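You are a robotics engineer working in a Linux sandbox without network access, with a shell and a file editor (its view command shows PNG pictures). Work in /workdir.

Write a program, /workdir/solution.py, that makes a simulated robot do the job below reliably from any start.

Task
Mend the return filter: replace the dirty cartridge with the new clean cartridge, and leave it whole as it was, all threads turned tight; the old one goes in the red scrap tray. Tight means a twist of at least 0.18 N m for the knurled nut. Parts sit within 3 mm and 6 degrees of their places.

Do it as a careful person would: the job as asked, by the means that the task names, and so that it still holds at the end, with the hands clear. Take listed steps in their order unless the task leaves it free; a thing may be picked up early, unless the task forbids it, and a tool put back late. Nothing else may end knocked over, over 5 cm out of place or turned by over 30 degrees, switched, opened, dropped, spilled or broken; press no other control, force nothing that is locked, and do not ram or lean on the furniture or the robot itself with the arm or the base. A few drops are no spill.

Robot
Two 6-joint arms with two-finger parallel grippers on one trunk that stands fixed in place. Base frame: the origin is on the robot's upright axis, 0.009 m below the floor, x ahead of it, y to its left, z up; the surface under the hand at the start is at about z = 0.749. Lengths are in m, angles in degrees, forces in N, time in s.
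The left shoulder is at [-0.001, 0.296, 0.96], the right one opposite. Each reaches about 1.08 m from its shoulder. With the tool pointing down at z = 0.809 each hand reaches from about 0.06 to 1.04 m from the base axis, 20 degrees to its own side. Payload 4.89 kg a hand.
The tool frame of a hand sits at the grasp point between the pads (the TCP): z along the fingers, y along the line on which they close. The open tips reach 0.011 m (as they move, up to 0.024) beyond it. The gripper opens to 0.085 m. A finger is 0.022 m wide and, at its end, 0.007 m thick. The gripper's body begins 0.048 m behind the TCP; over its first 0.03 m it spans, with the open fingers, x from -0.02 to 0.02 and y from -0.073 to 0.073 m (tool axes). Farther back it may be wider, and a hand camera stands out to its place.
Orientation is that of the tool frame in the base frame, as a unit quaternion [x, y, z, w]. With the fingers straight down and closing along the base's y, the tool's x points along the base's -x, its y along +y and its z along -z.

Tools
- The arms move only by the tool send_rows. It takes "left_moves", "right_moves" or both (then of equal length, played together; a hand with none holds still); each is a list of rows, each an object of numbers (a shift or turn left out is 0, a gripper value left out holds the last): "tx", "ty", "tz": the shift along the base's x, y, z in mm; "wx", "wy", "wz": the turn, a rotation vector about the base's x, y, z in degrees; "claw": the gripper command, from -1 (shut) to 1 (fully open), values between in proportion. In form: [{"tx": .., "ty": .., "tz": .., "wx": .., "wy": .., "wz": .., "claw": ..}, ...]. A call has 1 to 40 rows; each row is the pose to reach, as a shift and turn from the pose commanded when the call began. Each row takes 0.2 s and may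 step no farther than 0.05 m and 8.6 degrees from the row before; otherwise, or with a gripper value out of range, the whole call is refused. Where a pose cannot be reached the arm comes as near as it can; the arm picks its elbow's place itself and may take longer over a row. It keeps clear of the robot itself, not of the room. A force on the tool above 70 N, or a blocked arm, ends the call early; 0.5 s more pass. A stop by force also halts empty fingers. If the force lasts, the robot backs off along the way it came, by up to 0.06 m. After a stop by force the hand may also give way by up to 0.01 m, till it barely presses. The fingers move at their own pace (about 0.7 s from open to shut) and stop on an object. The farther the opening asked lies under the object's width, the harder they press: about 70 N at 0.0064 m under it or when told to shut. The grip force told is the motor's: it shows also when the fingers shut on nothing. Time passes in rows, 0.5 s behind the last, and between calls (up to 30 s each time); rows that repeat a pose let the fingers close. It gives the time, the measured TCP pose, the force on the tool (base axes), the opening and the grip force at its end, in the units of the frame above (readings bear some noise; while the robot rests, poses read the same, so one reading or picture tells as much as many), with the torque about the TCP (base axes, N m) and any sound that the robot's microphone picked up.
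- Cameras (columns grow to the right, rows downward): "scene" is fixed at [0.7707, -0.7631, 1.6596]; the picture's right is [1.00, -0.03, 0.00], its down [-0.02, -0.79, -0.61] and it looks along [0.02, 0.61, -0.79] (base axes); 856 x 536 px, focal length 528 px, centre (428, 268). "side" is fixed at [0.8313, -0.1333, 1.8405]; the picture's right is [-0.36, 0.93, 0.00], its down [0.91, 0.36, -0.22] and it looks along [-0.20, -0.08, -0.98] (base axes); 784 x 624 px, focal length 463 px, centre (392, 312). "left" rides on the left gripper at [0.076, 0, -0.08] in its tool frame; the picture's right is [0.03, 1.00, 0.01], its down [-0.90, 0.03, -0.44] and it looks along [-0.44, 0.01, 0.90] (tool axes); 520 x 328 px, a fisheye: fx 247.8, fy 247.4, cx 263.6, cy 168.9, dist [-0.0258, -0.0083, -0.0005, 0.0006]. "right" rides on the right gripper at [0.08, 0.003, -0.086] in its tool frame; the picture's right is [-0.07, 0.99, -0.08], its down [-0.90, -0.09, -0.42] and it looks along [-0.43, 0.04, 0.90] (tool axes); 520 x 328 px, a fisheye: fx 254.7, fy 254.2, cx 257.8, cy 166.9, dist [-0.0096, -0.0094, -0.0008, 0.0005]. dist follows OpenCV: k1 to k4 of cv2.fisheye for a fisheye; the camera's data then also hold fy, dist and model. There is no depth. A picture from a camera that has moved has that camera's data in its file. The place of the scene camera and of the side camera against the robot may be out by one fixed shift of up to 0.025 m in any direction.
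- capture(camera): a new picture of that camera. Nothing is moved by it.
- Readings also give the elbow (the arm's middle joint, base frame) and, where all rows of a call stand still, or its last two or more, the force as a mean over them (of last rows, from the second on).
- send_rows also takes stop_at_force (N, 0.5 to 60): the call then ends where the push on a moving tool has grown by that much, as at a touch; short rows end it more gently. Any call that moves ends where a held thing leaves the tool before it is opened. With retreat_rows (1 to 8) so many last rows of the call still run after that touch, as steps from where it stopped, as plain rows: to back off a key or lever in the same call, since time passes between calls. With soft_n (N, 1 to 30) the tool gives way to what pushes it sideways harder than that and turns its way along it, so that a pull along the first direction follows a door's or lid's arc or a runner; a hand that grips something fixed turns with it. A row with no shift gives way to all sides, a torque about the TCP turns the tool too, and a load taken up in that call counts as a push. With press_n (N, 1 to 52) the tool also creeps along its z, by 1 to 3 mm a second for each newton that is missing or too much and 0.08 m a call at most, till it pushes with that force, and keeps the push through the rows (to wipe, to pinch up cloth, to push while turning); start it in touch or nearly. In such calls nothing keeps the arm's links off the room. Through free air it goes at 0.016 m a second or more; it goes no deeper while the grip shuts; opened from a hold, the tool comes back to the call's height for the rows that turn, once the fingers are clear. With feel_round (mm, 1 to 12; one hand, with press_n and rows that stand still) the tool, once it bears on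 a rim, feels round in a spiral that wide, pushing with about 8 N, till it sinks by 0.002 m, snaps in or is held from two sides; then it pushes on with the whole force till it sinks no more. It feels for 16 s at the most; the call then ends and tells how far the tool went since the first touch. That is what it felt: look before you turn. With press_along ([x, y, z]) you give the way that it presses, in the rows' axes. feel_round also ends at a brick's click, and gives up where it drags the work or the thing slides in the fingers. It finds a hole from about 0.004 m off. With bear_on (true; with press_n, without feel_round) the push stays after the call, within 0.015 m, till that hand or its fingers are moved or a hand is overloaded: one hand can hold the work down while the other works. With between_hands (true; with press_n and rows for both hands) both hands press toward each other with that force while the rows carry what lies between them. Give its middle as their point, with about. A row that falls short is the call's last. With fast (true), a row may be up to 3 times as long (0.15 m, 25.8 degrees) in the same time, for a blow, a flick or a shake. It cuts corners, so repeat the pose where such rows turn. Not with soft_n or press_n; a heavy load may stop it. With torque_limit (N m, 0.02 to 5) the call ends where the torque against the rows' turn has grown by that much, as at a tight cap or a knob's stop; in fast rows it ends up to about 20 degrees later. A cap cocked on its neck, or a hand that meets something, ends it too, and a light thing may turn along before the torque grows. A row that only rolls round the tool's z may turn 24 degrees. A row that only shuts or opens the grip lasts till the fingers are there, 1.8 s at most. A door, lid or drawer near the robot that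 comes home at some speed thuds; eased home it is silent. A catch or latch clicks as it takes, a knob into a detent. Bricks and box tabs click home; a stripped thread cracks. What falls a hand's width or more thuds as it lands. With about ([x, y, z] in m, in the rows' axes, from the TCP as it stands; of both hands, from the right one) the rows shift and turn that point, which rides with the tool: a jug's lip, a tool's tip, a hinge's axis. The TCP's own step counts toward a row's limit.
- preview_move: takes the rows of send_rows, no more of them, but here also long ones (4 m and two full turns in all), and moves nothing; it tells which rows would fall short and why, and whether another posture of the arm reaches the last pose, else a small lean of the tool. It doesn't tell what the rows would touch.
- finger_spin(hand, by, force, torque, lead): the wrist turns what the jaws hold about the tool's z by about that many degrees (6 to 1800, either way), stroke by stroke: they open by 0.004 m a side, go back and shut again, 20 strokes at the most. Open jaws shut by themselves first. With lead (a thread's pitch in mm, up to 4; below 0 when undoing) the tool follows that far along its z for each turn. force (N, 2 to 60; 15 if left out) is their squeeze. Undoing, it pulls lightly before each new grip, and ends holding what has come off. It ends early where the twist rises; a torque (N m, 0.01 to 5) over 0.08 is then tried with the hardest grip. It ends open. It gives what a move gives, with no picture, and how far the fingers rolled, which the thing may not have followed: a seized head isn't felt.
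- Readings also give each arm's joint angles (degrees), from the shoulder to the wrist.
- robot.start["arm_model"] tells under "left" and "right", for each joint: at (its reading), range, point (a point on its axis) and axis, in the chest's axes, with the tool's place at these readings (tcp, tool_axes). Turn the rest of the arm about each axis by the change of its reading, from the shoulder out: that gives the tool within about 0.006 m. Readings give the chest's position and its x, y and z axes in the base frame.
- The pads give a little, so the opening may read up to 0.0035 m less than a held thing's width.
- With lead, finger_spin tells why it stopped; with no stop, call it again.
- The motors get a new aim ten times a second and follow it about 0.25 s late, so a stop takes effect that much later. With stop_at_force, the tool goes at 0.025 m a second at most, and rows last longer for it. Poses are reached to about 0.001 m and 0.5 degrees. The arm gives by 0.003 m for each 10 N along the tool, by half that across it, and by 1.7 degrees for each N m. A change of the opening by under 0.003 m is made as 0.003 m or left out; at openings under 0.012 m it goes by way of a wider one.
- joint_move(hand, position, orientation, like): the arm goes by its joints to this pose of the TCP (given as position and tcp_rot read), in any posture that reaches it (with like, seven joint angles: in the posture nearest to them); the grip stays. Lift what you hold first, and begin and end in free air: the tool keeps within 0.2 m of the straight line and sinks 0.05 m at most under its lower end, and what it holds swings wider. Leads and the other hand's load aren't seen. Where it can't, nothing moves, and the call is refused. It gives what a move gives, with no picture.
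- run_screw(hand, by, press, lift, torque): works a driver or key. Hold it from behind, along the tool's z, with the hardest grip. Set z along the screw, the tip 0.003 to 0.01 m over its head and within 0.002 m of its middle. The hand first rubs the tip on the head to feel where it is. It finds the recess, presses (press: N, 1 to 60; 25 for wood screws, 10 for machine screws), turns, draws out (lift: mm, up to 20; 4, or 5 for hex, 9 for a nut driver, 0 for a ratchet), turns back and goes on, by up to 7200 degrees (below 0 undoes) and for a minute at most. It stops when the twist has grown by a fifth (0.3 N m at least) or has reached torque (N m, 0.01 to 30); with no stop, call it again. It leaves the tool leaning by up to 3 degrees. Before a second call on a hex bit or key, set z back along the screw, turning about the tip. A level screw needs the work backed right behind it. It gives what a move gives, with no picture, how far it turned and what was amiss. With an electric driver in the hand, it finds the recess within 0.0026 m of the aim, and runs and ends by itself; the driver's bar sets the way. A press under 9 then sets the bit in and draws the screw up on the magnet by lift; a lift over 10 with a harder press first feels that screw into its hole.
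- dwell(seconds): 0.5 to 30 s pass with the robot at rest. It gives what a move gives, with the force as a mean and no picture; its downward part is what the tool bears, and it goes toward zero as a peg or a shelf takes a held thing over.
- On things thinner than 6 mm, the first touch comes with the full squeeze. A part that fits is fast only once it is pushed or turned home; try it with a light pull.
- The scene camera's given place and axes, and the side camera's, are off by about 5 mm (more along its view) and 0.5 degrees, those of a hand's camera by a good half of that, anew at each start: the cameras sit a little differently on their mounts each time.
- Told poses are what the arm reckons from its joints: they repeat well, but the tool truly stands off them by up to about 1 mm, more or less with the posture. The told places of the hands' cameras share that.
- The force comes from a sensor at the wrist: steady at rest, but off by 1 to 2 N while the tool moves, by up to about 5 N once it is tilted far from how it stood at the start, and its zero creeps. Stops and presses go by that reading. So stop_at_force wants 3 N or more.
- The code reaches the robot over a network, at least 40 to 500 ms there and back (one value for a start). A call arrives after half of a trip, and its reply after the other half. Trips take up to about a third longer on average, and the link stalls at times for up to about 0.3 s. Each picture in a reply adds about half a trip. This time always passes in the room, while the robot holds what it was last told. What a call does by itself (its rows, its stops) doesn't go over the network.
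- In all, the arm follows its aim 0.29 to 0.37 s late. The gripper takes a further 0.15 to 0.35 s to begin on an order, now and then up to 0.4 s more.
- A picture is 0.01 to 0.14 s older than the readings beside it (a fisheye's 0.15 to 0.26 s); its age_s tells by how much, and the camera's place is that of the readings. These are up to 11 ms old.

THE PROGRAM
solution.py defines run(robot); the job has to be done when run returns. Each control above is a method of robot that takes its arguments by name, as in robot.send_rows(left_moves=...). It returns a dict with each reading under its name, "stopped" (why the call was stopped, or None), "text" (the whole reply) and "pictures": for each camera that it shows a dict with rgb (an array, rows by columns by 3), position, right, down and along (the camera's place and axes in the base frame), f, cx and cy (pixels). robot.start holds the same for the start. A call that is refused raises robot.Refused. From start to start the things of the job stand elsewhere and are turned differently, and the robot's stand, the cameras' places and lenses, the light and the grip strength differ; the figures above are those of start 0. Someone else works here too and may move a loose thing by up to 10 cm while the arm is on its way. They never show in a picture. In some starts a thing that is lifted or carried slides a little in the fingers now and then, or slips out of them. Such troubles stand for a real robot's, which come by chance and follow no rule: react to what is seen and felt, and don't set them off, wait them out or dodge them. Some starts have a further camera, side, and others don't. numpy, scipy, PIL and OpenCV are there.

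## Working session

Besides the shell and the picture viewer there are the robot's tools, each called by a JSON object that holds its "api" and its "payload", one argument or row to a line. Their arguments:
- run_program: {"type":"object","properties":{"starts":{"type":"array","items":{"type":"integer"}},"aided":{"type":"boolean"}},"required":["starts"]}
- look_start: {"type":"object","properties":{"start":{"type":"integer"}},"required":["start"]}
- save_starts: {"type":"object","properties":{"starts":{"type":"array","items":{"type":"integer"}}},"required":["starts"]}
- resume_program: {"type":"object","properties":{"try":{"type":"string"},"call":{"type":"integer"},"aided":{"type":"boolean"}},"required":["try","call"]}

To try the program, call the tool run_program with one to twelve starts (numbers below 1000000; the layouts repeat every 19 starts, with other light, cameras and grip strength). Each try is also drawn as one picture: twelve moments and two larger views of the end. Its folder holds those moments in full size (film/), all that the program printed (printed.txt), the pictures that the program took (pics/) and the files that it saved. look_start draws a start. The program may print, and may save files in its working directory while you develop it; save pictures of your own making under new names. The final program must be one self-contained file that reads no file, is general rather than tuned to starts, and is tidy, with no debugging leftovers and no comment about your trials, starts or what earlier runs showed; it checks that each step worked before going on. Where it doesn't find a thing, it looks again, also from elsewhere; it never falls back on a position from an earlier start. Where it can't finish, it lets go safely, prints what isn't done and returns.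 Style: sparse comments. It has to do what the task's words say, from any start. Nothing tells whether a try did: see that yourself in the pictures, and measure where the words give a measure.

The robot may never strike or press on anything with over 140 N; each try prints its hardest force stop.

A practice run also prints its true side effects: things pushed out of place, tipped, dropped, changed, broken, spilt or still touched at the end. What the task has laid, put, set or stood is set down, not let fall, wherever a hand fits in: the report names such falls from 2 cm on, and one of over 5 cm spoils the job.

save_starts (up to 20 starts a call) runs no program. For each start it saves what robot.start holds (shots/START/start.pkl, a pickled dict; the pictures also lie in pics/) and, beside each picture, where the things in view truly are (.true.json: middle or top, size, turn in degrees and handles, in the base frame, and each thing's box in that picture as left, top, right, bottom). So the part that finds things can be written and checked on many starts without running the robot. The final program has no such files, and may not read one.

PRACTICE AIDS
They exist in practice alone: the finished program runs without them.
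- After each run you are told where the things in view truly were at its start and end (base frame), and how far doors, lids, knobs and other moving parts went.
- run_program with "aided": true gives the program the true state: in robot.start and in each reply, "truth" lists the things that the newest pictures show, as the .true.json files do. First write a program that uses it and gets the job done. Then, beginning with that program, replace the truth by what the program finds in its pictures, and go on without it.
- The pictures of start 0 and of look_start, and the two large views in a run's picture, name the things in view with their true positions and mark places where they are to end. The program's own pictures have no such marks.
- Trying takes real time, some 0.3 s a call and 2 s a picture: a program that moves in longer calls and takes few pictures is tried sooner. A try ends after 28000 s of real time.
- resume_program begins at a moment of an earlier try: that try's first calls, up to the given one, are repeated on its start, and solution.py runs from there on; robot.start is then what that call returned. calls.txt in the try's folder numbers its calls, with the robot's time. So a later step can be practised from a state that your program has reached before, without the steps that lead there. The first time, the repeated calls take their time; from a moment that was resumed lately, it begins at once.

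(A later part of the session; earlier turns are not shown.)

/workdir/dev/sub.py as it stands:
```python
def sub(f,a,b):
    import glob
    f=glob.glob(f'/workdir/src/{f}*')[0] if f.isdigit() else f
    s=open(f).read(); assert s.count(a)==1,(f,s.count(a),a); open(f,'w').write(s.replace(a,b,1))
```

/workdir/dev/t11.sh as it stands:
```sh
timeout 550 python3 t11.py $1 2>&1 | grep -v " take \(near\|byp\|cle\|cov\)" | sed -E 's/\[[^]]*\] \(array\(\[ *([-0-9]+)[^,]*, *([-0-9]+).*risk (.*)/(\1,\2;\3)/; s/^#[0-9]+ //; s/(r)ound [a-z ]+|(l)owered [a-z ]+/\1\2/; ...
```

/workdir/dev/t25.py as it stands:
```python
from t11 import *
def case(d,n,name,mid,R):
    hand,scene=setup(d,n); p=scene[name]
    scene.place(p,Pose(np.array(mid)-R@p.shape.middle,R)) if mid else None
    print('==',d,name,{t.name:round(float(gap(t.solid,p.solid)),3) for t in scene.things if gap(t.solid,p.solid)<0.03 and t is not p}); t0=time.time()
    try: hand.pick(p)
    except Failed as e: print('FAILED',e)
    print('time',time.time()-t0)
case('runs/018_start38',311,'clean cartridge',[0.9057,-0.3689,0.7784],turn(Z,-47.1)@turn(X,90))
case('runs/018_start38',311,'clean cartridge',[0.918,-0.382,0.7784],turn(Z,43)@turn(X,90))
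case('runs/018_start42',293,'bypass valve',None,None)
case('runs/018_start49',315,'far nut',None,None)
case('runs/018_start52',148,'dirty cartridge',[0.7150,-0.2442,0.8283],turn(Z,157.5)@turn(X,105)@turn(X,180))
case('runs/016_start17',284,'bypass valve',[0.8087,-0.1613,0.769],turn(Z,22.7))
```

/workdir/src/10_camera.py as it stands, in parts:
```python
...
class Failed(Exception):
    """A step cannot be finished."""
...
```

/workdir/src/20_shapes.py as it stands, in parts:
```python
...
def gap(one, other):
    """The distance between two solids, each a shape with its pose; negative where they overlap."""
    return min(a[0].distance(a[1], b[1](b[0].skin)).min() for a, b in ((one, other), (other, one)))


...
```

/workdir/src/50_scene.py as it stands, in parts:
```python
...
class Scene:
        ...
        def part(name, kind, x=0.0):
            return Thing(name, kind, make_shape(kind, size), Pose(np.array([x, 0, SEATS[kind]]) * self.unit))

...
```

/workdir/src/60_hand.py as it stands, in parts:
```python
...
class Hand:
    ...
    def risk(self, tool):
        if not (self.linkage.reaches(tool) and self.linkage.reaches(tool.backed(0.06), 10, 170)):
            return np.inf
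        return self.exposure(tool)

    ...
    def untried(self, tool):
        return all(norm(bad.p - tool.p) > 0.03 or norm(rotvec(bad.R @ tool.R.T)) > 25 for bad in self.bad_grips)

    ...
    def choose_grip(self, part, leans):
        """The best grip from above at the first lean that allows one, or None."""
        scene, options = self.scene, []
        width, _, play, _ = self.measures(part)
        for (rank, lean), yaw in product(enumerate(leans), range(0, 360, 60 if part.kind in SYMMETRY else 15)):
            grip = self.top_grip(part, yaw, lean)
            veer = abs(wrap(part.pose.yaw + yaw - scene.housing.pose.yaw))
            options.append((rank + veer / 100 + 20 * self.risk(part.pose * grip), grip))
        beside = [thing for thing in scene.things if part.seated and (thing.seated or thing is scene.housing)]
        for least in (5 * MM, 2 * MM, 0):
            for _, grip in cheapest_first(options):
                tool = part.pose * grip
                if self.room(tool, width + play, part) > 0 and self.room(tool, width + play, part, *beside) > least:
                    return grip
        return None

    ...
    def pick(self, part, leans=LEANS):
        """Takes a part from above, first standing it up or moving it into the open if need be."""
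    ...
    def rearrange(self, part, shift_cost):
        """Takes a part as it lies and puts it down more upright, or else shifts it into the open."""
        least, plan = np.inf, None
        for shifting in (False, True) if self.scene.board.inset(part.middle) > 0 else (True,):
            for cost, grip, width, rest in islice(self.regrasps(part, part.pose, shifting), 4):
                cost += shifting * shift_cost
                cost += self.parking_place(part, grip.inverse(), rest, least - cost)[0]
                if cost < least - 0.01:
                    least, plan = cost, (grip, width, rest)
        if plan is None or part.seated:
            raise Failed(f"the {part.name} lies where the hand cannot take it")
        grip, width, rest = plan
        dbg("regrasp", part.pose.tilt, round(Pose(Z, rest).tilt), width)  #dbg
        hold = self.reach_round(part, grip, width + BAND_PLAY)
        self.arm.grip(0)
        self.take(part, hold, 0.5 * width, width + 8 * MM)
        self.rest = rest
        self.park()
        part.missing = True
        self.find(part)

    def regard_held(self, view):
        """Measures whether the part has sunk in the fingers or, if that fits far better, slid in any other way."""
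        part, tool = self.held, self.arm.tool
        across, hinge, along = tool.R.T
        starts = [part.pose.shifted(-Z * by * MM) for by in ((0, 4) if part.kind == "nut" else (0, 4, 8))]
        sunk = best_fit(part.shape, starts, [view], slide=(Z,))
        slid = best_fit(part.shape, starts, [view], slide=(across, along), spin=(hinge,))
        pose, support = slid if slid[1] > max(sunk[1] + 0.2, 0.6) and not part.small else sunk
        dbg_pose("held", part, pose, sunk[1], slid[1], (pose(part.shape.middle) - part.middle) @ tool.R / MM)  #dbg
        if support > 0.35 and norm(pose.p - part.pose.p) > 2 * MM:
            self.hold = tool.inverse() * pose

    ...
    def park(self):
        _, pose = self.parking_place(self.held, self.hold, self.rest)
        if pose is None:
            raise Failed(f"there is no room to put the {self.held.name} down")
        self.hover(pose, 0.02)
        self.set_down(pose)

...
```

```bash
cd /workdir/dev; cat > e7.py <<'EOF'
from sub import sub
sub('60','''        if plan is None or part.seated:
            raise Failed(f"the {part.name} lies where the hand cannot take it")
''','''        if plan is None or part.seated:
            return self.make_room(part)
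''')
sub('60','''    def regard_held(self, view):''','''    def make_room(self, part):
        """Moves a larger loose part away from this one."""
        for other in self.scene.things:
            loose = other.seat and not other.seated
            if loose and other.shape.radius > part.shape.radius and gap(other.solid, part.solid) < 0.02:
                self.pick(other)
                return self.park()
        raise Failed(f"the {part.name} lies where the hand cannot take it")

    def regard_held(self, view):''')
sub('60','''            options.append((rank + veer / 100 + 20 * self.risk(part.pose * grip), grip))
''','''            tool = part.pose * grip
            options.append((rank + veer / 100 + 20 * self.risk(tool) - 0.9 * self.untried(tool), grip))
''')
EOF
python3 e7.py; python3 t25.py 2>&1 | sed -E 's/\(array\(\[ *([-0-9]+)[^,]*, *([-0-9]+)[^)]*\), *([-0-9]+)[^)]*\)/(\1,\2;\3)/' | grep -v "[0-9] take" | sed -n '/start42/,/time/p'; (bash t11.sh 3 > /tmp/a1 & bash t11.sh 4 > /tmp/a2 & wait); cat /tmp/a1 /tmp/a2 | sed -E 's/ [rl]\([^)]*\)//g' | cut -c1-150
```

```text
== runs/018_start42 bypass valve {'cover': -0.0}
#61 regrasp 94.38 0 0.055
#64 round cover [-2e-14 1.5e-14 1.1e-14] (24,-16;56) risk 0
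#70 lowered cover [0 0 -8] (3,64;-3) risk 0.008
#76 round cover [0 0 0] (0,-0;19) risk 0.007
#81 lowered cover [0 0 -8] (-0,-0;-10) risk 0.001
#83 regrasp 54 0 0.029
#86 round bypass valve [0 0 0] (26,18;-55) risk 0
#92 lowered bypass valve [0 0 -8] (-9,-19;-25) risk 0
#97 round bypass valve [0 0 0] (-0,-0;-25) risk 0
time 7.982165575027466

start2 near nut 180 [-0.055  0.18   0.   ] -59 | 180 90 0.025 | 90 0 0.025 time 5.0 
start2 near nut 90 [-0.112  0.052  0.   ] 120 | 90 0 0.025 time 2.1 
start2 bypass valve 101 [-0.086  0.157  0.   ] 82 | 101 54 0.029 | 54 0 0.029 time 4.5 
start2 bypass valve 54 [0.006 0.081 0.   ] -49 | 54 54 0.032 | 54 0 0.029 time 3.9 
start2 bypass valve 180 [-0.036  0.127  0.   ] -106 | 180 101 0.029 | 101 54 0.029 | 54 0 0.029 time 7.9 
start2 clean cartridge 90 [-0.033 -0.099  0.   ] 161 | 90 90 0.04 | 90 0 0.042 time 4.5 
start2 cover 95 [0.147 0.153 0.   ] 17 | 95 95 0.055 | 95 0 0.055 time 6.0 
start11 near nut 180 [0.182 0.13  0.   ] -11 | 180 90 0.025 | 90 0 0.025 time 7.7 
start11 near nut 90 [ 0.201 -0.064  0.   ] -177 | 90 0 0.025 time 2.4 
start11 bypass valve 101 [0.129 0.002 0.   ] -37 | 101 54 0.03 | 54 0 0.03 time 4.2 
start11 bypass valve 54 [-0.04   0.097  0.   ] -136 | 54 0 0.03 time 1.7 
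start11 bypass valve 180 [ 0.095 -0.031  0.   ] 54 | 180 180 0.03 | 180 101 0.03 | 101 54 0.03 | 54 0 0.03 time 42.2 
start11 clean cartridge 90 [0.149 0.163 0.   ] -25 | 90 90 0.069 | 90 0 0.043 time 3.4 
start11 cover 95 [-0.082  0.238  0.   ] -144 | 95 0 0.056 time 2.3 
start4 near nut 180 [0.093 0.24  0.   ] 135 | 180 90 0.025 | 90 0 0.025 time 6.6 
start4 near nut 90 [ 0.166 -0.081  0.   ] -167 | 90 90 0.021 | 90 0 0.025 time 6.0 
start4 bypass valve 101 [-0.116 -0.032  0.   ] 43 | 101 54 0.029 | 54 0 0.029 time 5.8 
start4 bypass valve 54 [ 0.193 -0.056  0.   ] -13 | 54 54 0.029 | 54 0 0.029 time 8.1 
start4 bypass valve 180 [0.047 0.197 0.   ] 17 | 180 101 0.029 | 101 54 0.029 | 54 0 0.029 time 11.4 
start4 clean cartridge 90 [ 0.132 -0.082  0.   ] 106 | 90 90 0.041 | 90 0 0.042 time 4.1 
start4 cover 95 [0.042 0.088 0.   ] -45 | 95 95 0.055 | 95 0 0.055 time 6.5 
start2 near nut 180 [0.055 0.242 0.   ] -110 | 180 180 0.025 | 180 90 0.025 | 90 0 0.025 time 22.8 
start2 near nut 90 [0.093 0.032 0.   ] -61 | 90 90 0.027 | 90 0 0.025 time 4.1 
start2 bypass valve 101 [-0.08   0.205  0.   ] -161 | 101 54 0.029 | 54 0 0.029 time 4.9 
start2 bypass valve 54 [0.166 0.244 0.   ] 65 | 54 54 0.03 | 54 0 0.029 time 4.0 
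start2 bypass valve 180 [0.238 0.225 0.   ] 43 | 180 101 0.029 | 101 54 0.029 | 54 0 0.029 time 8.3 
start2 clean cartridge 90 [ 0.116 -0.053  0.   ] -111 | 90 0 0.042 time 2.0 
start2 cover 95 [0.106 0.229 0.   ] 98 | 95 95 0.062 | 95 0 0.055 time 5.6 
start11 near nut 180 [-0.043  0.225  0.   ] 120 | 180 180 0.025 | 180 90 0.025 | 90 0 0.025 time 54.6 
start11 near nut 90 [0.12  0.067 0.   ] 87 | 90 0 0.025 time 2.3 
start11 bypass valve 101 [0.127 0.17  0.   ] -12 | 101 54 0.03 | 54 0 0.03 time 3.4 
start11 bypass valve 54 [0.034 0.027 0.   ] -21 FAILED the bypass valve lies where the hand cannot take it time 2.0 
start11 bypass valve 180 [-0.061  0.237  0.   ] -29 | 180 101 0.03 | 101 54 0.03 | 54 0 0.03 time 9.6 
start11 clean cartridge 90 [0.216 0.088 0.   ] -75 | 90 90 0.045 | 90 0 0.041 time 3.2 
start11 cover 95 [0.232 0.216 0.   ] 90 | 95 95 0.062 | 95 0 0.056 time 4.4 
start4 near nut 180 [-0.027  0.182  0.   ] 52 | 180 90 0.025 | 90 0 0.025 time 5.5 
start4 near nut 90 [0.007 0.207 0.   ] -51 | 90 90 0.017 | 90 0 0.025 time 3.4 
start4 bypass valve 101 [-0.057 -0.072  0.   ] -120 | 101 101 0.032 | 101 54 0.029 | 54 0 0.029 time 11.4 
start4 bypass valve 54 [ 0.099 -0.017  0.   ] -166 | 54 54 0.029 | 54 0 0.029 time 6.7 
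start4 bypass valve 180 [-0.121  0.145  0.   ] 92 | 180 101 0.029 | 101 0 0.029 time 6.5 
start4 clean cartridge 90 [ 0.132 -0.069  0.   ] 100 | 90 90 0.041 | 90 0 0.042 time 4.3 
start4 cover 95 [0.117 0.071 0.   ] -50 | 95 95 0.055 | 95 0 0.055 time 6.0 
```

```bash
cd /workdir && cp -r src bak/src_019 && cat dev/build.sh && bash dev/build.sh && python3 dev/lint.py; wc solution.py; ls
```

```text
#!/bin/bash
# build.sh [extra files...]: src + extras -> solution.py ; no extras = final (drops dbg lines)
cd /workdir
if [ $# -eq 0 ]; then cat src/*.py | grep -v '#dbg$' > solution.py; else cat src/*.py "$@" > solution.py; fi
python3 -m py_compile solution.py && wc -l solution.py
1682 solution.py
unused def run
0 triple blanks; False
 1682  9706 80474 solution.py
__pycache__
bak
dev
pics
runs
shots
solution.py
src
start0
```

```bash
cd /workdir && cat src/70_job.py
```

```text
TIGHT, SQUEEZE = 0.33, 25


class Job:
    def __init__(self, hand):
        self.hand, self.arm, self.scene = hand, hand.arm, hand.scene
        self.scrapped = False

    def attempt(self, step, part, views=()):
        """Repeats a step after a setback, first emptying the hand and finding what has gone astray."""
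        for _ in range(10):
            dbg_state(self, step, part)  #dbg
            try:
                if self.hand.held:
                    self.hand.park()
                for thing in self.scene.things:
                    if thing.missing:
                        self.hand.find(thing, views)
                return step(self, part)
            except Setback as setback:
                dbg("SETBACK", setback)  #dbg
                print(f"Trying again: {setback}.")
        raise Failed(f"too many setbacks with the {part.name}")

    def spin_nut(self, nut, heights, **options):
        """Spins a nut until that stops by itself, each round from a set height; gives the reason and the hold."""
        grip, (width, _, play, _) = self.hand.choose_grip(nut, (0,)), self.hand.measures(nut)
        if grip is None:
            raise Failed(f"the hand cannot get at the {nut.name}")
        hold = self.hand.reach_round(nut, grip, width + play)
        for height in heights:
            _, yaw = swing_and_yaw(self.arm.tool.R)
            self.arm.settle(Pose(nut.pose(grip.p) + Z * height * MM, pointing(yaw)), 0.6 * MM)
            why = self.arm.spin(force=SQUEEZE, **options)
            if "come off" in why or "torque asked" in why or self.arm.opening < width / 2:
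                break
        return why, hold

    def unscrew(self, nut):
        if not nut.seated:
            return
        why, hold = self.spin_nut(nut, (0, 1.5, 3, 3, 3, 3), by=-1800, lead=-PITCH)
        if "come off" not in why:
            self.hand.let_go(nut)
            raise nut.lost("did not come off")
        width = self.hand.measures(nut)[0]
        self.hand.take(nut, hold, width - 2.5 * MM, width + 2.5 * MM)
        self.hand.park()
        self.hand.regard(nut)

    def lay_aside(self, part):
        on_filter = gap(part.solid, self.scene.housing.solid) < 0.03 and part.middle[2] > self.scene.board.z + 0.045
        if part.seated or on_filter:
            self.hand.pick(part)
            self.hand.park()
            self.hand.regard(part)

    def tray_places(self, part, hold):
        """Poses of the part in the tray that the arm reaches with this hold, each with its cost."""
        tray, places = self.scene.tray, []
        play = np.r_[self.scene.tray_half - part.shape.radius - 0.02, 0]
        for x, y, yaw in product((0, -1, 1), (0, -1, 1), range(0, 360, 15)):
            pose = Pose(tray.pose([x, y, 0] * play + Z * TRAY_FLOOR * MM), turn(Z, yaw))
            tool = pose * hold.inverse()
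            if self.arm.linkage.reaches(tool.shifted(Z * 0.05), 10):
                places.append((self.hand.risk(tool) + 0.004 * np.hypot(x, y), pose))
        return cheapest_first(places)

    def scrap(self, part):
        hand, tray, costs = self.hand, self.scene.tray, {}
        if self.scrapped and self.scene.in_tray(part):
            return
        for lean in range(-45, 46, 5):
            for cost, _ in self.tray_places(part, hand.top_grip(part, 0, lean).inverse())[:1]:
                costs[lean] = cost + 0.0002 * abs(lean)
        if not costs:
            raise Failed("the tray is out of reach")
        try:
            hand.pick(part, sorted(costs, key=costs.get))
        except Failed:
            if self.scene.in_tray(part) and not hand.held:
                return
            raise
        places = self.tray_places(part, hand.hold)
        if not places:
            raise Setback("the tray cannot be reached with this hold")
        hand.expect(tray, hand.hover(places[0][1], 0.04))
        hand.set_down(places[0][1])
        self.scrapped = True
        view = hand.look_at(tray.pose.p, 0.2)
        hand.expect(part, view)
        hand.expect(tray, view)
        if not self.scene.in_tray(part):
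            raise Setback(f"the {part.name} is not in the tray")

    def seat_yaw(self, part, yaws, roll=0.0):
        """Of the yaws at which the held part may go on its seat, the one that rolls the wrist nearest to `roll`."""
        def misfit(yaw):
            posture = self.arm.linkage.solve(self.hand.tool_for(self.scene.seat(part).turned(yaw)))
            return abs(posture[1] - roll) if posture else np.inf

        return min(yaws, key=misfit)

    def fit(self, part):
        if not part.seated:
            self.hand.pick(part)
            self.hand.insert(self.seat_yaw(part, range(0, 360, 15)) if part.kind == "cartridge" else 0.0)
            part.seated = True
            self.hand.let_go(part)
        self.hand.regard(part)

    def start_thread(self, nut):
        """Turns the held nut onto its stud and tries it with a light pull."""
        arm = self.arm
        hanging = arm.force[2]
        self.hand.insert(self.seat_yaw(nut, range(0, 360, 10), 80))
        self.hand.check(arm.send([arm.row(spin=-Z * angle) for angle in range(0, 221, 10)], press_n=4))
        for _ in range(7):
            arm.send([arm.row(Z * 1.5 * MM)] * 3)
            dbg("pull", arm.tool.p, hanging - arm.force[2])  #dbg
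            self.hand.check()
            if hanging - arm.force[2] > 3:
                arm.send([arm.row(-Z * 1.5 * MM)] * 2)
                nut.seated, nut.pose = True, self.scene.seat(nut)
                return self.hand.let_go(nut)
        self.hand.move(arm.tool.shifted(Z * 0.01))
        raise Setback(f"the {nut.name} did not catch its thread")

    def screw_on(self, nut):
        if not nut.seated:
            self.hand.pick(nut, (0,))
            self.start_thread(nut)
        why, _ = self.spin_nut(nut, (3, 1, 0, 0, 0, 0), by=1800, lead=PITCH, torque=TIGHT)
        self.hand.move(self.arm.tool.backed(0.05))
        self.hand.regard(nut)
        if "torque asked" not in why:
            raise Setback(f"the {nut.name} did not get tight")
        if nut.rise > 4.5 * MM:
            self.unscrew(nut)
            raise Setback(f"the {nut.name} jammed above its seat")


STEPS = [(Job.unscrew, "near nut"), (Job.unscrew, "far nut"), (Job.lay_aside, "cover"), (Job.lay_aside, "bypass valve"),
         (Job.scrap, "dirty cartridge"), (Job.fit, "clean cartridge"), (Job.fit, "bypass valve"), (Job.fit, "cover"),
         (Job.screw_on, "near nut"), (Job.screw_on, "far nut")]


def stand_clear(hand):
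    """Puts down whatever is still held and lifts the hand away."""
    with suppress(Failed, Setback):
        if hand.held:
            hand.park()
    with suppress(Setback):
        if hand.held:
            hand.arm.feel(Z * (hand.scene.board.z - hand.arm.tool.p[2]))
            hand.let_go(hand.held)
        hand.arm.move(Pose(at_height(hand.arm.tool.p, hand.scene.board.z + 0.3), hand.arm.tool.R))


def run(robot):
    hand, steps = None, list(STEPS)
    try:
        arm, scene, views = get_ready(robot)
        hand = Hand(arm, scene)
        job = Job(hand)
        dbg_job(job)  #dbg
        while steps:
            step, name = steps[0]
            dbg("=====", step.__name__, name)  #dbg
            job.attempt(step, scene[name], views)
            steps, views = steps[1:], ()
    except Exception as why:
        undone = ", ".join(f"{step.__name__.replace('_', ' ')} the {name}" for step, name in steps)
        print(f"Stopped: {why}. Not done: {undone}.")
    if hand:
        stand_clear(hand)
```

```bash
cd /workdir && cat src/60_hand.py
```

```text
# For each part in mm: its width in the fingers, the tips' height over its foot, the play before they shut,
# and how far it slides along its seat.
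GRIPS = {"nut": (25.3, 9.5, 14, 7.6), "cover": (23.6, 52.5, 18, 41), "valve": (23.6, 14.5, 18, VALVE_STUB),
         "cartridge": (42.8, 49, 20, FLANGE_TOP - BOWL_FLOOR)}
# The round band by which a fallen part is taken: its width, foot and top in mm.
BANDS = {"nut": (25.3, 5.4, 16.7), "cover": (55.4, 25, 45), "valve": (29.4, 9.8, 12.5), "cartridge": (42.8, 25, 60)}
# The tilts at which a part may be put down on its way back to upright.
STEADY = {"nut": (0, 90), "cover": (0,), "valve": (0, 54, 101), "cartridge": (0,)}
LEANS = (0, 10, -10, 20, -20)
# Beyond these leans the wrist or the camera would meet the board.
LEAST_LEAN, MOST_LEAN = -65, 38
PAD, BAND_PLAY = 11 * MM, 11 * MM


class Hand:
    """Moves, finds, takes and puts things with one arm."""

    def __init__(self, arm, scene):
        self.arm, self.scene, self.linkage = arm, scene, arm.linkage
        self.held, self.hold, self.rest = None, None, None
        self.bad_places, self.bad_grips = [], []

    def measures(self, part, table=GRIPS):
        return np.array(table[part.kind]) * self.scene.unit

    def exposure(self, tool):
        """The danger from things beside the board."""
        posture, hand = self.linkage.solve(tool), tool([[0.07, 0, -0.1], [0, 0.03, -0.02], [0, -0.03, -0.02]])
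        return np.hypot(self.scene.board.risk(hand), self.scene.board.risk(posture[2]) if posture else 0.0)

    def risk(self, tool):
        if not (self.linkage.reaches(tool) and self.linkage.reaches(tool.backed(0.06), 10, 170)):
            return np.inf
        return self.exposure(tool)

    def worry(self, tool):
        return (self.risk(tool) / 0.02) ** 2

    def room(self, tool, opening, *but):
        solids, posture = [(hand_shape(round(opening, 3)), tool)], self.linkage.solve(tool)
        if self.held and self.held not in but:
            solids.append((self.held.shape, tool * self.hold))
        return min(self.scene.room(solids, self.held, *but),
                   self.scene.link_room(posture[2], self.held, *but) if posture else 0.0)

    def check(self, stopped=""):
        part = self.held
        if part:
            part.pose = self.arm.tool * self.hold
            if self.arm.opening < 0.45 * self.measures(part)[0]:
                self.held = None
                raise part.lost("slipped out of the fingers")
        if stopped:
            raise Setback(f"the arm was stopped: {stopped}")

    def move(self, *goals, opening=None):
        stopped = self.arm.move(*goals, opening=opening, stride=0.015 if self.held else 0.03)
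        self.check()
        if stopped:
            self.arm.feel(Z * 0.04, 30, 5 * MM)
            self.check(stopped)

    def in_the_clear(self, tool, opening):
        """Whether the hand is well away from all things, even if those that are missing lie on top of others."""
        astray = [0.035 if thing.small else 0.075 if thing.seat else 0.13
                  for thing in self.scene.things if thing.missing]
        return self.room(tool, opening) > 0.014 + max(astray, default=0)

    def travel(self, goal, opening=None):
        """Goes to the goal on the lowest arch that clears everything."""
        way = self.linkage.way(self.arm.tool, goal, even)
        wide = max(opening or 0, self.arm.opening)
        bearable = max(0.02, self.exposure(self.arm.tool), self.exposure(goal)) + 0.002
        for i, pose in enumerate(way):
            for lift in np.arange(0, 0.25, 0.01):
                way[i] = self.linkage.within_reach(pose.shifted(Z * lift))
                if self.exposure(way[i]) < bearable and self.in_the_clear(way[i], wide):
                    break
        heights, corners = np.array([pose.p[2] for pose in way]), [0]
        while corners[-1] < len(way) - 1:
            rise = heights[corners[-1] + 1:] - heights[corners[-1]]
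            steps = np.arange(1, len(rise) + 1)
            corners.append(corners[-1] + steps[np.argmax(rise / steps + 1e-6 * steps)])
        if norm(way[0].p - self.arm.tool.p) > MM:
            self.move(way[0])
        self.move(*[way[i] for i in corners[1:]], goal, opening=opening)

    def look_at(self, spot, distance, side=0.0):
        ahead = self.linkage.azimuth(spot)
        aims = [turn(heading(ahead - 90), lean) @ pointing(ahead + side) for lean in range(0, 60, 10)]
        poses = [Pose(spot, R).backed(distance) for R in aims]
        goal = next((pose for pose in poses if self.linkage.reaches(pose)), self.linkage.within_reach(poses[3]))
        refuge = at_height(self.scene.board.spots(spot)[0], max(goal.p[2], self.scene.board.z + 0.25))
        poses = [self.linkage.within_reach(Pose(point, goal.R)) for point in np.linspace(goal.p, refuge, 11)]
        safe = (pose for pose in poses if self.exposure(pose) < 0.016 and self.in_the_clear(pose, FULL_OPEN))
        self.travel(next(safe, poses[-1]), FULL_OPEN)
        return self.arm.look()

    def leads(self, thing, views):
        """Groups of spots worth a close look, from the given views and then from ever more places."""
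        housing = self.scene.housing.pose
        last = at_height(thing.middle if thing.pose else housing.p, self.scene.board.z)
        for view in views:
            yield from self.scene.hints(thing, view)[:1]
        yield from self.scene.hints(thing, self.look_at(last, 0.3))[:1]
        if thing.pose:
            yield [last + thing.shape.middle]
        if thing.pose and thing.seat and norm(last - housing.p) < 0.25:
            for side in (1, -1):
                yield [housing([u, side * v, 0.02]) for u in (-0.08, -0.027, 0.027, 0.08) for v in (0.02, 0.07)]
        for u, v, side in ((0.1, 0.08, 60), (-0.12, 0.05, -60), (0.3, 0, 0), (0, -0.15, 120), (0, 0.15, -120)):
            view = self.look_at(last + housing.R @ [u, v, 0], 0.34, side)
            yield from self.scene.hints(thing, view)[:3]

    def find(self, thing, views=()):
        scene, tried, before = self.scene, [], thing.pose
        best, most = None, 0.0

        def close_views(spot, distance):
            return [self.look_at(spot, distance, side) for side in (-110, 110, 0)]

        if scene.may_be_seated(thing) and scene.confirm_seated(thing, close_views(scene.seat(thing).p, 0.11)):
            thing.certain = True
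            return
        for spots in self.leads(thing, views):
            centre = np.mean(spots, 0)
            if norm(centre - self.linkage.base) > 1.2 or any(norm(centre - old) < 0.012 for old in tried):
                continue
            tried.append(centre)
            distance = 0.23 if not thing.seat or scene.board.inset(centre) < -0.05 else 0.115 if thing.small else 0.13
            pose, support = scene.recognise(thing, spots, close_views(centre, distance))
            if support > most:
                best, most = pose, support
            if most > LIKENESS.get(thing.kind, [0])[0] + 0.12:
                break
        if best is None:
            raise Failed(f"the {thing.name} was not found")
        if thing.kind == "cartridge" and best.tilt > 91:
            best = best * Pose(Z * thing.shape.height, turn(X, 180))
        if before and best.tilt < 20:
            change = best.yaw - before.yaw
            best = best.turned(wrap(change, SYMMETRY.get(thing.kind, 1)) - change)
        thing.certain = bool(before) and norm(best.p - before.p) < 3 * MM
        scene.place(thing, best)

    def expect(self, thing, view):
        certain, thing.certain = thing.certain, False
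        if not self.scene.confirm(thing, view) and not certain:
            raise thing.lost("is not where it should be")

    def regard(self, part):
        view = self.arm.look()
        if part.seated:
            self.expect(self.scene.housing, view)
        self.expect(part, view)

    def untried(self, tool):
        return all(norm(bad.p - tool.p) > 0.03 or norm(rotvec(bad.R @ tool.R.T)) > 25 for bad in self.bad_grips)

    def top_grip(self, part, yaw, lean):
        """The tool's pose in the part's frame."""
        width, tips, _, _ = self.measures(part)
        bite, R = (part.shape.height - tips) / 2, pointing(yaw, lean)
        pinch = Z * (tips + bite + 4 * MM * abs(np.sin(np.radians(lean))))
        return Pose(pinch, R).backed(tip_reach(width) - bite)

    def choose_grip(self, part, leans):
        """The best grip from above at the first lean that allows one, or None."""
        scene, options = self.scene, []
        width, _, play, _ = self.measures(part)
        for (rank, lean), yaw in product(enumerate(leans), range(0, 360, 60 if part.kind in SYMMETRY else 15)):
            grip = self.top_grip(part, yaw, lean)
            veer = abs(wrap(part.pose.yaw + yaw - scene.housing.pose.yaw))
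            tool = part.pose * grip
            options.append((rank + veer / 100 + 20 * self.risk(tool) - 0.9 * self.untried(tool), grip))
        beside = [thing for thing in scene.things if part.seated and (thing.seated or thing is scene.housing)]
        for least in (5 * MM, 2 * MM, 0):
            for _, grip in cheapest_first(options):
                tool = part.pose * grip
                if self.room(tool, width + play, part) > 0 and self.room(tool, width + play, part, *beside) > least:
                    return grip
        return None

    def band_grip(self, part, pose, R, change):
        """The tool pose that covers most of the band while the tips clear the ground, before and after the change."""
        width, foot, top = self.measures(part, BANDS)
        band, corners = pose(np.linspace(Z * foot, Z * top, 9)), pose(np.concatenate(part.shape.corners))
        tips = band[4] + plane_grid(np.zeros(3), 0.012, MM)[..., [0, 2, 1]].reshape(-1, 3) @ R.T
        inside = (band - tips[:, None]) @ R
        merit = np.minimum(PAD - np.abs(inside[..., 0]), -inside[..., 2]).clip(None, 7 * MM).mean(1)
        merit -= 0.01 * np.abs(inside[:, 4, 0])
        for up in (Z, change[2]):
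            clear = tips @ up - PAD * abs(R[:, 0] @ up) - (corners @ up).min()
            merit += 20 * np.minimum(clear, 1.2 * MM) + 0.2 * np.minimum(clear, 4 * MM)
        return Pose(tips[merit.argmax()], R).backed(tip_reach(width))

    def swings(self, part, pose, shifting):
        """Hand attitudes for a part that lies badly, each with its cost and the swing that rights the part further."""
        tilt, span = pose.tilt * (pose.tilt > 20), MOST_LEAN - LEAST_LEAN
        changes = [0] if shifting else [tilt - rest for rest in STEADY[part.kind] if 20 < tilt - rest < span]
        for change, skew in product(changes, range(0, 360, 15)):
            if change and skew and tilt < 170:
                continue
            askew = abs(wrap(skew, 180)) + abs(wrap(skew, 90)) if 0 < tilt < 170 else 0
            yaw = bearing(pose.R[:, 2]) + skew
            for side, share in product((0, 180) if change else (0,), np.linspace(0, 1, 3 + int(span - change) // 12)):
                R = pointing(yaw, (-MOST_LEAN if side else LEAST_LEAN) + share * (span - change)) @ turn(Z, side)
                worry = self.worry(Pose(pose(part.shape.middle), R).backed(0.018))
                cost = askew / 40 + (tilt - change) / 60 + side / 300 + abs(2 * share - 1) * (1 - change / span)
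                yield cost + worry, R, turn(heading(yaw - 90), change)

    def regrasps(self, part, pose, shifting):
        """The grips that are free, best first, each with its width and the attitude for putting the part down."""
        offsets = product((0, 6 * MM, -6 * MM), [0], (0, -4 * MM)) if shifting else [(0, 0, 0)]
        for offset, (cost, R, swing) in product(offsets, cheapest_first(self.swings(part, pose, shifting))):
            tool, cost = self.band_grip(part, pose, R, swing) * Pose(offset), cost + norm(offset) / (4 * MM)
            x, y, z = tool.inverse()(pose(np.r_[part.shape.skin, part.shape.rims[0]])).T
            pinched = np.r_[0, y[(np.abs(x) < PAD) & (z < tip_reach(0))]]
            tool, width = tool * Pose(Y * (pinched.min() + pinched.max()) / 2), round(np.ptp(pinched), 3)
            way = [tool, tool.backed(0.02)] + [tool.backed(0.05).shifted(Z * lift) for lift in (0, 0.03, 0.06)]
            if (width + BAND_PLAY < FULL_OPEN and self.untried(tool)
                    and all(self.room(step, width + BAND_PLAY, part) > 0 for step in way)
                    and gap((hand_shape(width + BAND_PLAY), tool), (part.shape, pose)) > 0):
                yield cost, pose.inverse() * tool, width, swing @ pose.R if pose.tilt > 20 else turn(Z, pose.yaw)

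    def reach_round(self, part, grip, opening):
        """Brings the open fingers round the part; gives the part's pose in the tool frame."""
        self.bad_grips.append(part.pose * grip)
        self.travel((part.pose * grip).backed(0.05), opening)
        self.regard(part)
        goal = part.pose * grip
        self.arm.settle(goal.backed(0.029 - grip.inverse()(part.shape.skin)[:, 2].min()))
        along = goal.R[:, 2]
        self.arm.feel(along * ((goal.p - self.arm.tool.p) @ along))
        short = (goal.p - self.arm.tool.p) @ goal.R
        dbg("round", part.name, short / MM, swing_and_yaw(goal.R), "risk", round(self.risk(goal), 3))  #dbg
        if norm(short) > 3.5 * MM:
            self.move(self.arm.tool.backed(0.05))
            raise part.lost("could not be reached round")
        self.bad_grips.pop()
        return grip.inverse().shifted(short * [1, 0, 1])

    def take(self, part, hold, least, most):
        """Checks that the shut fingers have the part, and draws it clear."""
        dbg("take", part.name, self.arm.opening, least, most, hold.p)  #dbg
        if not least < self.arm.opening < most:
            self.bad_grips.append(self.arm.tool)
            self.let_go(part)
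            raise part.lost("did not come between the fingers")
        way = Z * (self.measures(part)[3] + 6 * MM) if part.seated else -0.035 * self.arm.tool.R[:, 2]
        self.held, self.hold, self.rest = part, hold, turn(Z, (self.arm.tool * hold).yaw)
        part.seated = False
        self.check("the part sticks" if self.arm.feel(way, 55, 5 * MM) else "")

    def pick(self, part, leans=LEANS):
        """Takes a part from above, first standing it up or moving it into the open if need be."""
        for count in range(7):
            grip = self.choose_grip(part, leans) if part.pose.tilt < 20 else None
            if grip:
                width, _, play, _ = self.measures(part)
                hold = self.reach_round(part, grip, width + play)
                self.arm.grip(0)
                return self.take(part, hold, width - 2.5 * MM, width + 2.5 * MM)
            self.rearrange(part, 3 + 3 * count)
        raise Failed(f"the {part.name} could not be stood up")

    def rearrange(self, part, shift_cost):
        """Takes a part as it lies and puts it down more upright, or else shifts it into the open."""
        least, plan = np.inf, None
        for shifting in (False, True) if self.scene.board.inset(part.middle) > 0 else (True,):
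            for cost, grip, width, rest in islice(self.regrasps(part, part.pose, shifting), 4):
                cost += shifting * shift_cost
                cost += self.parking_place(part, grip.inverse(), rest, least - cost)[0]
                if cost < least - 0.01:
                    least, plan = cost, (grip, width, rest)
        if plan is None or part.seated:
            return self.make_room(part)
        grip, width, rest = plan
        dbg("regrasp", part.pose.tilt, round(Pose(Z, rest).tilt), width)  #dbg
        hold = self.reach_round(part, grip, width + BAND_PLAY)
        self.arm.grip(0)
        self.take(part, hold, 0.5 * width, width + 8 * MM)
        self.rest = rest
        self.park()
        part.missing = True
        self.find(part)

    def make_room(self, part):
        """Moves a larger loose part away from this one."""
        for other in self.scene.things:
            loose = other.seat and not other.seated
            if loose and other.shape.radius > part.shape.radius and gap(other.solid, part.solid) < 0.02:
                self.pick(other)
                return self.park()
        raise Failed(f"the {part.name} lies where the hand cannot take it")

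    def regard_held(self, view):
        """Measures whether the part has sunk in the fingers or, if that fits far better, slid in any other way."""
        part, tool = self.held, self.arm.tool
        across, hinge, along = tool.R.T
        starts = [part.pose.shifted(-Z * by * MM) for by in ((0, 4) if part.kind == "nut" else (0, 4, 8))]
        sunk = best_fit(part.shape, starts, [view], slide=(Z,))
        slid = best_fit(part.shape, starts, [view], slide=(across, along), spin=(hinge,))
        pose, support = slid if slid[1] > max(sunk[1] + 0.2, 0.6) and not part.small else sunk
        dbg_pose("held", part, pose, sunk[1], slid[1], (pose(part.shape.middle) - part.middle) @ tool.R / MM)  #dbg
        if support > 0.35 and norm(pose.p - part.pose.p) > 2 * MM:
            self.hold = tool.inverse() * pose

    def tool_for(self, pose):
        return pose * self.hold.inverse()

    def hover(self, pose, height):
        self.travel(self.tool_for(pose).shifted(Z * height))
        view = self.arm.look()
        self.regard_held(view)
        return view

    def lower(self, pose, force=5.0):
        """Lowers the held part until it bears; gives how far above the pose that was."""
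        goal = self.tool_for(pose)
        self.arm.feel(Z * (goal.p[2] - self.arm.tool.p[2] - 8 * MM), force)
        self.check()
        dbg("lowered", self.held.name, (self.arm.tool.p - goal.p) / MM, swing_and_yaw(goal.R), "risk", round(self.risk(goal), 3))  #dbg
        return self.arm.tool.p[2] - goal.p[2]

    def let_go(self, part):
        width, _, play, _ = self.measures(part)
        self.held = None
        self.arm.grip(max(self.arm.opening, width) + play)
        self.move(self.arm.tool.backed(0.05))

    def set_down(self, pose):
        part = self.held
        self.move(self.tool_for(pose).shifted(Z * 0.012))
        if self.lower(pose, 4) > 8 * MM:
            self.move(self.arm.tool.shifted(Z * 0.02))
            self.bad_places.append((part.shape, pose))
            for thing in self.scene.things:
                thing.missing |= thing is not part and not thing.seated and thing is not self.scene.housing
            raise Setback(f"something is in the way of the {part.name}")
        part.pose = Pose(at_height(part.pose.p, pose.p[2]), pose.R)
        self.let_go(part)

    def free_poses(self, part, rest):
        """Poses on the board, apart from the other things, each with a cost that favours near and roomy ones."""
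        scene, spots = self.scene, self.scene.board.spots(part.middle)
        others = [thing.solid for thing in scene.things if thing is not part] + self.bad_places
        for yaw in range(-150, 181, 30):
            R = turn(Z, yaw) @ rest
            origins = part.shape.rested(R, spots)
            rim = hull((part.shape.skin @ R.T)[:, :2])
            outlines = origins[:, None] * [1, 1, 0] + np.c_[rim, np.full(len(rim), scene.board.z + 7 * MM)]
            gaps = np.min([shape.distance(pose, np.concatenate([outlines, (outlines + spots[:, None]) / 2], 1))
                           for shape, pose in others], (0, 2))
            for origin, apart in zip(origins[gaps > 0.022], gaps[gaps > 0.022]):
                cost = norm((origin - part.pose.p)[:2]) / 0.15 + abs(yaw) / 300 + max(0.055 - apart, 0) / 0.02
                yield cost, Pose(origin, R)

    def parking_costs(self, part, grip, pose):
        """Ever closer lower bounds on the cost of putting the part down so and taking it again."""
        cost = self.worry(pose * grip)
        yield cost
        if 20 < pose.tilt < 170:
            yield cost + min((option[0] for option in self.swings(part, pose, False)), default=np.inf)
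        else:
            yield cost + self.worry(Pose(pose(part.shape.middle), pointing(self.linkage.azimuth(pose.p))).backed(0.02))
        if self.room((pose * grip).shifted(Z * 0.009), 0.06 if part.small else FULL_OPEN, part) < 0.009:
            yield np.inf
        if pose.tilt > 20:
            yield cost + next(self.regrasps(part, pose, False), [np.inf])[0]

    def parking_place(self, part, hold, rest, least=np.inf):
        """The cheapest pose in which to put down a part so held, with its cost."""
        best = None
        for cost, pose in cheapest_first(self.free_poses(part, rest)):
            if cost >= least:
                break
            for more in self.parking_costs(part, hold.inverse(), pose):
                if cost + more >= least:
                    break
            else:
                least, best = cost + more, pose
        return least, best

    def park(self):
        _, pose = self.parking_place(self.held, self.hold, self.rest)
        if pose is None:
            raise Failed(f"there is no room to put the {self.held.name} down")
        self.hover(pose, 0.02)
        self.set_down(pose)

    def insert(self, yaw=0.0):
        """Lowers the held part, turned by the yaw, onto its seat or its stud, feeling round for the way in."""
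        part, scene = self.held, self.scene
        travel = self.measures(part)[3]
        thread = travel if part.kind == "nut" else 0.0
        for offsets in ([(0, 0)], [(0, 0), *product((1.2, 2.4), range(0, 360, 60))]):
            self.expect(scene.housing, self.hover(scene.seat(part).turned(yaw), travel + 0.025))
            seat, height = scene.seat(part).turned(yaw).shifted(Z * thread), travel - thread
            for radius, angle in offsets:
                aim = seat.shifted(heading(seat.yaw + angle) * radius * MM)
                self.arm.settle(self.tool_for(aim).shifted(Z * (height + 5 * MM)))
                height = self.lower(aim)
                if height < 4.5 * MM:
                    return
            self.arm.feel(Z * (travel - height + 0.01), 30)
        raise Setback(f"the {part.name} does not go onto its seat")
```

```bash
cd /workdir && cat dev/drop.py && cat dev/hook.py && cat dev/d.sh dev/rg.sh
```

```text
# dev only: lets go of the held part in mid carry, to exercise the recovery
_DROP = dict(p=0.55, most=7, kinds=("nut", "valve", "cover", "cartridge"))
_send = Arm.send


def _dropping_send(self, rows, **options):
    job = _S.job
    part = job and job.hand.held
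    if part and len(rows) > 7 and any(f.name == "travel" for f in _tb.extract_stack()):
        if not hasattr(_S, "rng"):
            _S.rng, _S.dropped = np.random.default_rng(int(job.scene.unit * 1e10)), set()
        key = (part.name, [f.name for f in _tb.extract_stack() if f.name in vars(Job)][:2][-1])
        if key not in _S.dropped and len(_S.dropped) < _DROP["most"] and part.kind in _DROP["kinds"] and _S.rng.random() < _DROP["p"]:
            _S.dropped.add(key)
            k = int(_S.rng.integers(0, len(rows) - 4))
            claw = 2 * (self.opening + 0.012) / FULL_OPEN - 1
            dbg("DROP", part.name, k, len(rows))
            _send(self, rows[:k] + [dict(r, claw=claw) for r in rows[k:k + 4]])
            _send(self, [self.row(opening=0)] * 3)
            return "dropped"
    return _send(self, rows, **options)


Arm.send = _dropping_send


import pickle as _pickle, sys as _sys, time as _time, traceback as _tb
np.set_printoptions(precision=4, suppress=True, linewidth=200)


class _Recorder:
    def __init__(self, robot):
        self._robot, self.start, self.Refused = robot, robot.start, robot.Refused
        self._file, self._n = open("log.pkl", "wb"), 0
        _pickle.dump(robot.start, self._file)

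    def __getattr__(self, name):
        def call(**options):
            self._n += 1
            where = "/".join(f.name for f in _tb.extract_stack()[:-1] if f.filename == call.__code__.co_filename)
            try:
                reply = getattr(self._robot, name)(**options)
            except self.Refused as why:
                print(f"#{self._n} REFUSED {where} {why}")
                _pickle.dump((name, options, str(why), where), self._file)
                raise
            kept = dict(reply)
            _S.n, _S.truth = self._n, reply.get("truth") or _S.truth
            kept["pictures"] = {k: dict(p, rgb=cv2.imencode(".png", p["rgb"])[1]) for k, p in reply.get("pictures", {}).items()}
            _pickle.dump((name, options, kept, where), self._file)
            self._file.flush()
            return reply
        return call


_run = run


def run(robot):
    try:
        _run(_Recorder(robot))
    finally:
        print("cpu", _time.process_time())
# d.sh RUN_startN from to : compact dbg
awk -v a=$2 -v b=$3 '{n=substr($1,2)+0} n>=a&&n<=b' /workdir/runs/$1/dbg.txt | grep -v "plausible1 filter bowl" | sed -E 's/\(array\(\[ *([-0-9]+)[^,]*, *([-0-9]+)[^)]*\), *([-0-9]+)[^)]*\)/(\1,\2;\3)/; s/plausible/pl/; s/ true yaw/ T/; s/stopped in row.*hand\)//; s/; the commanded.*//' | cut -c1-${4:-170}
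# regrasp summary
for r in "$@"; do echo "== $r"; grep -E "regrasp|take|lowered|plausible3|SETBACK|DROP|round" /workdir/runs/$r/dbg.txt | awk '/regrasp/{on=1; printf "\n%s rg %.0f>%s", $1,$3,$4; next} on&&/ round /{printf " risk%s",$NF} on&&/ take /{for(i=3;i<=NF;i++) if($i+0>0||$i=="0"){printf " %s w%.1f",$(i-1),$i*1000; break}} on&&/lowered/{match($0,/\[[^]]*\]/); printf " low%s risk%s",substr($0,RSTART,RLENGTH),$NF} on&&/DROP/{printf " DROP"} on&&/SETBACK/{printf " SETBACK"} on&&/plausible3/{match($0,/tilt [0-9]+ [0-9.]+/); printf " -> %s true %s",substr($0,RSTART,RLENGTH),$NF; on=0}'; echo; done
```

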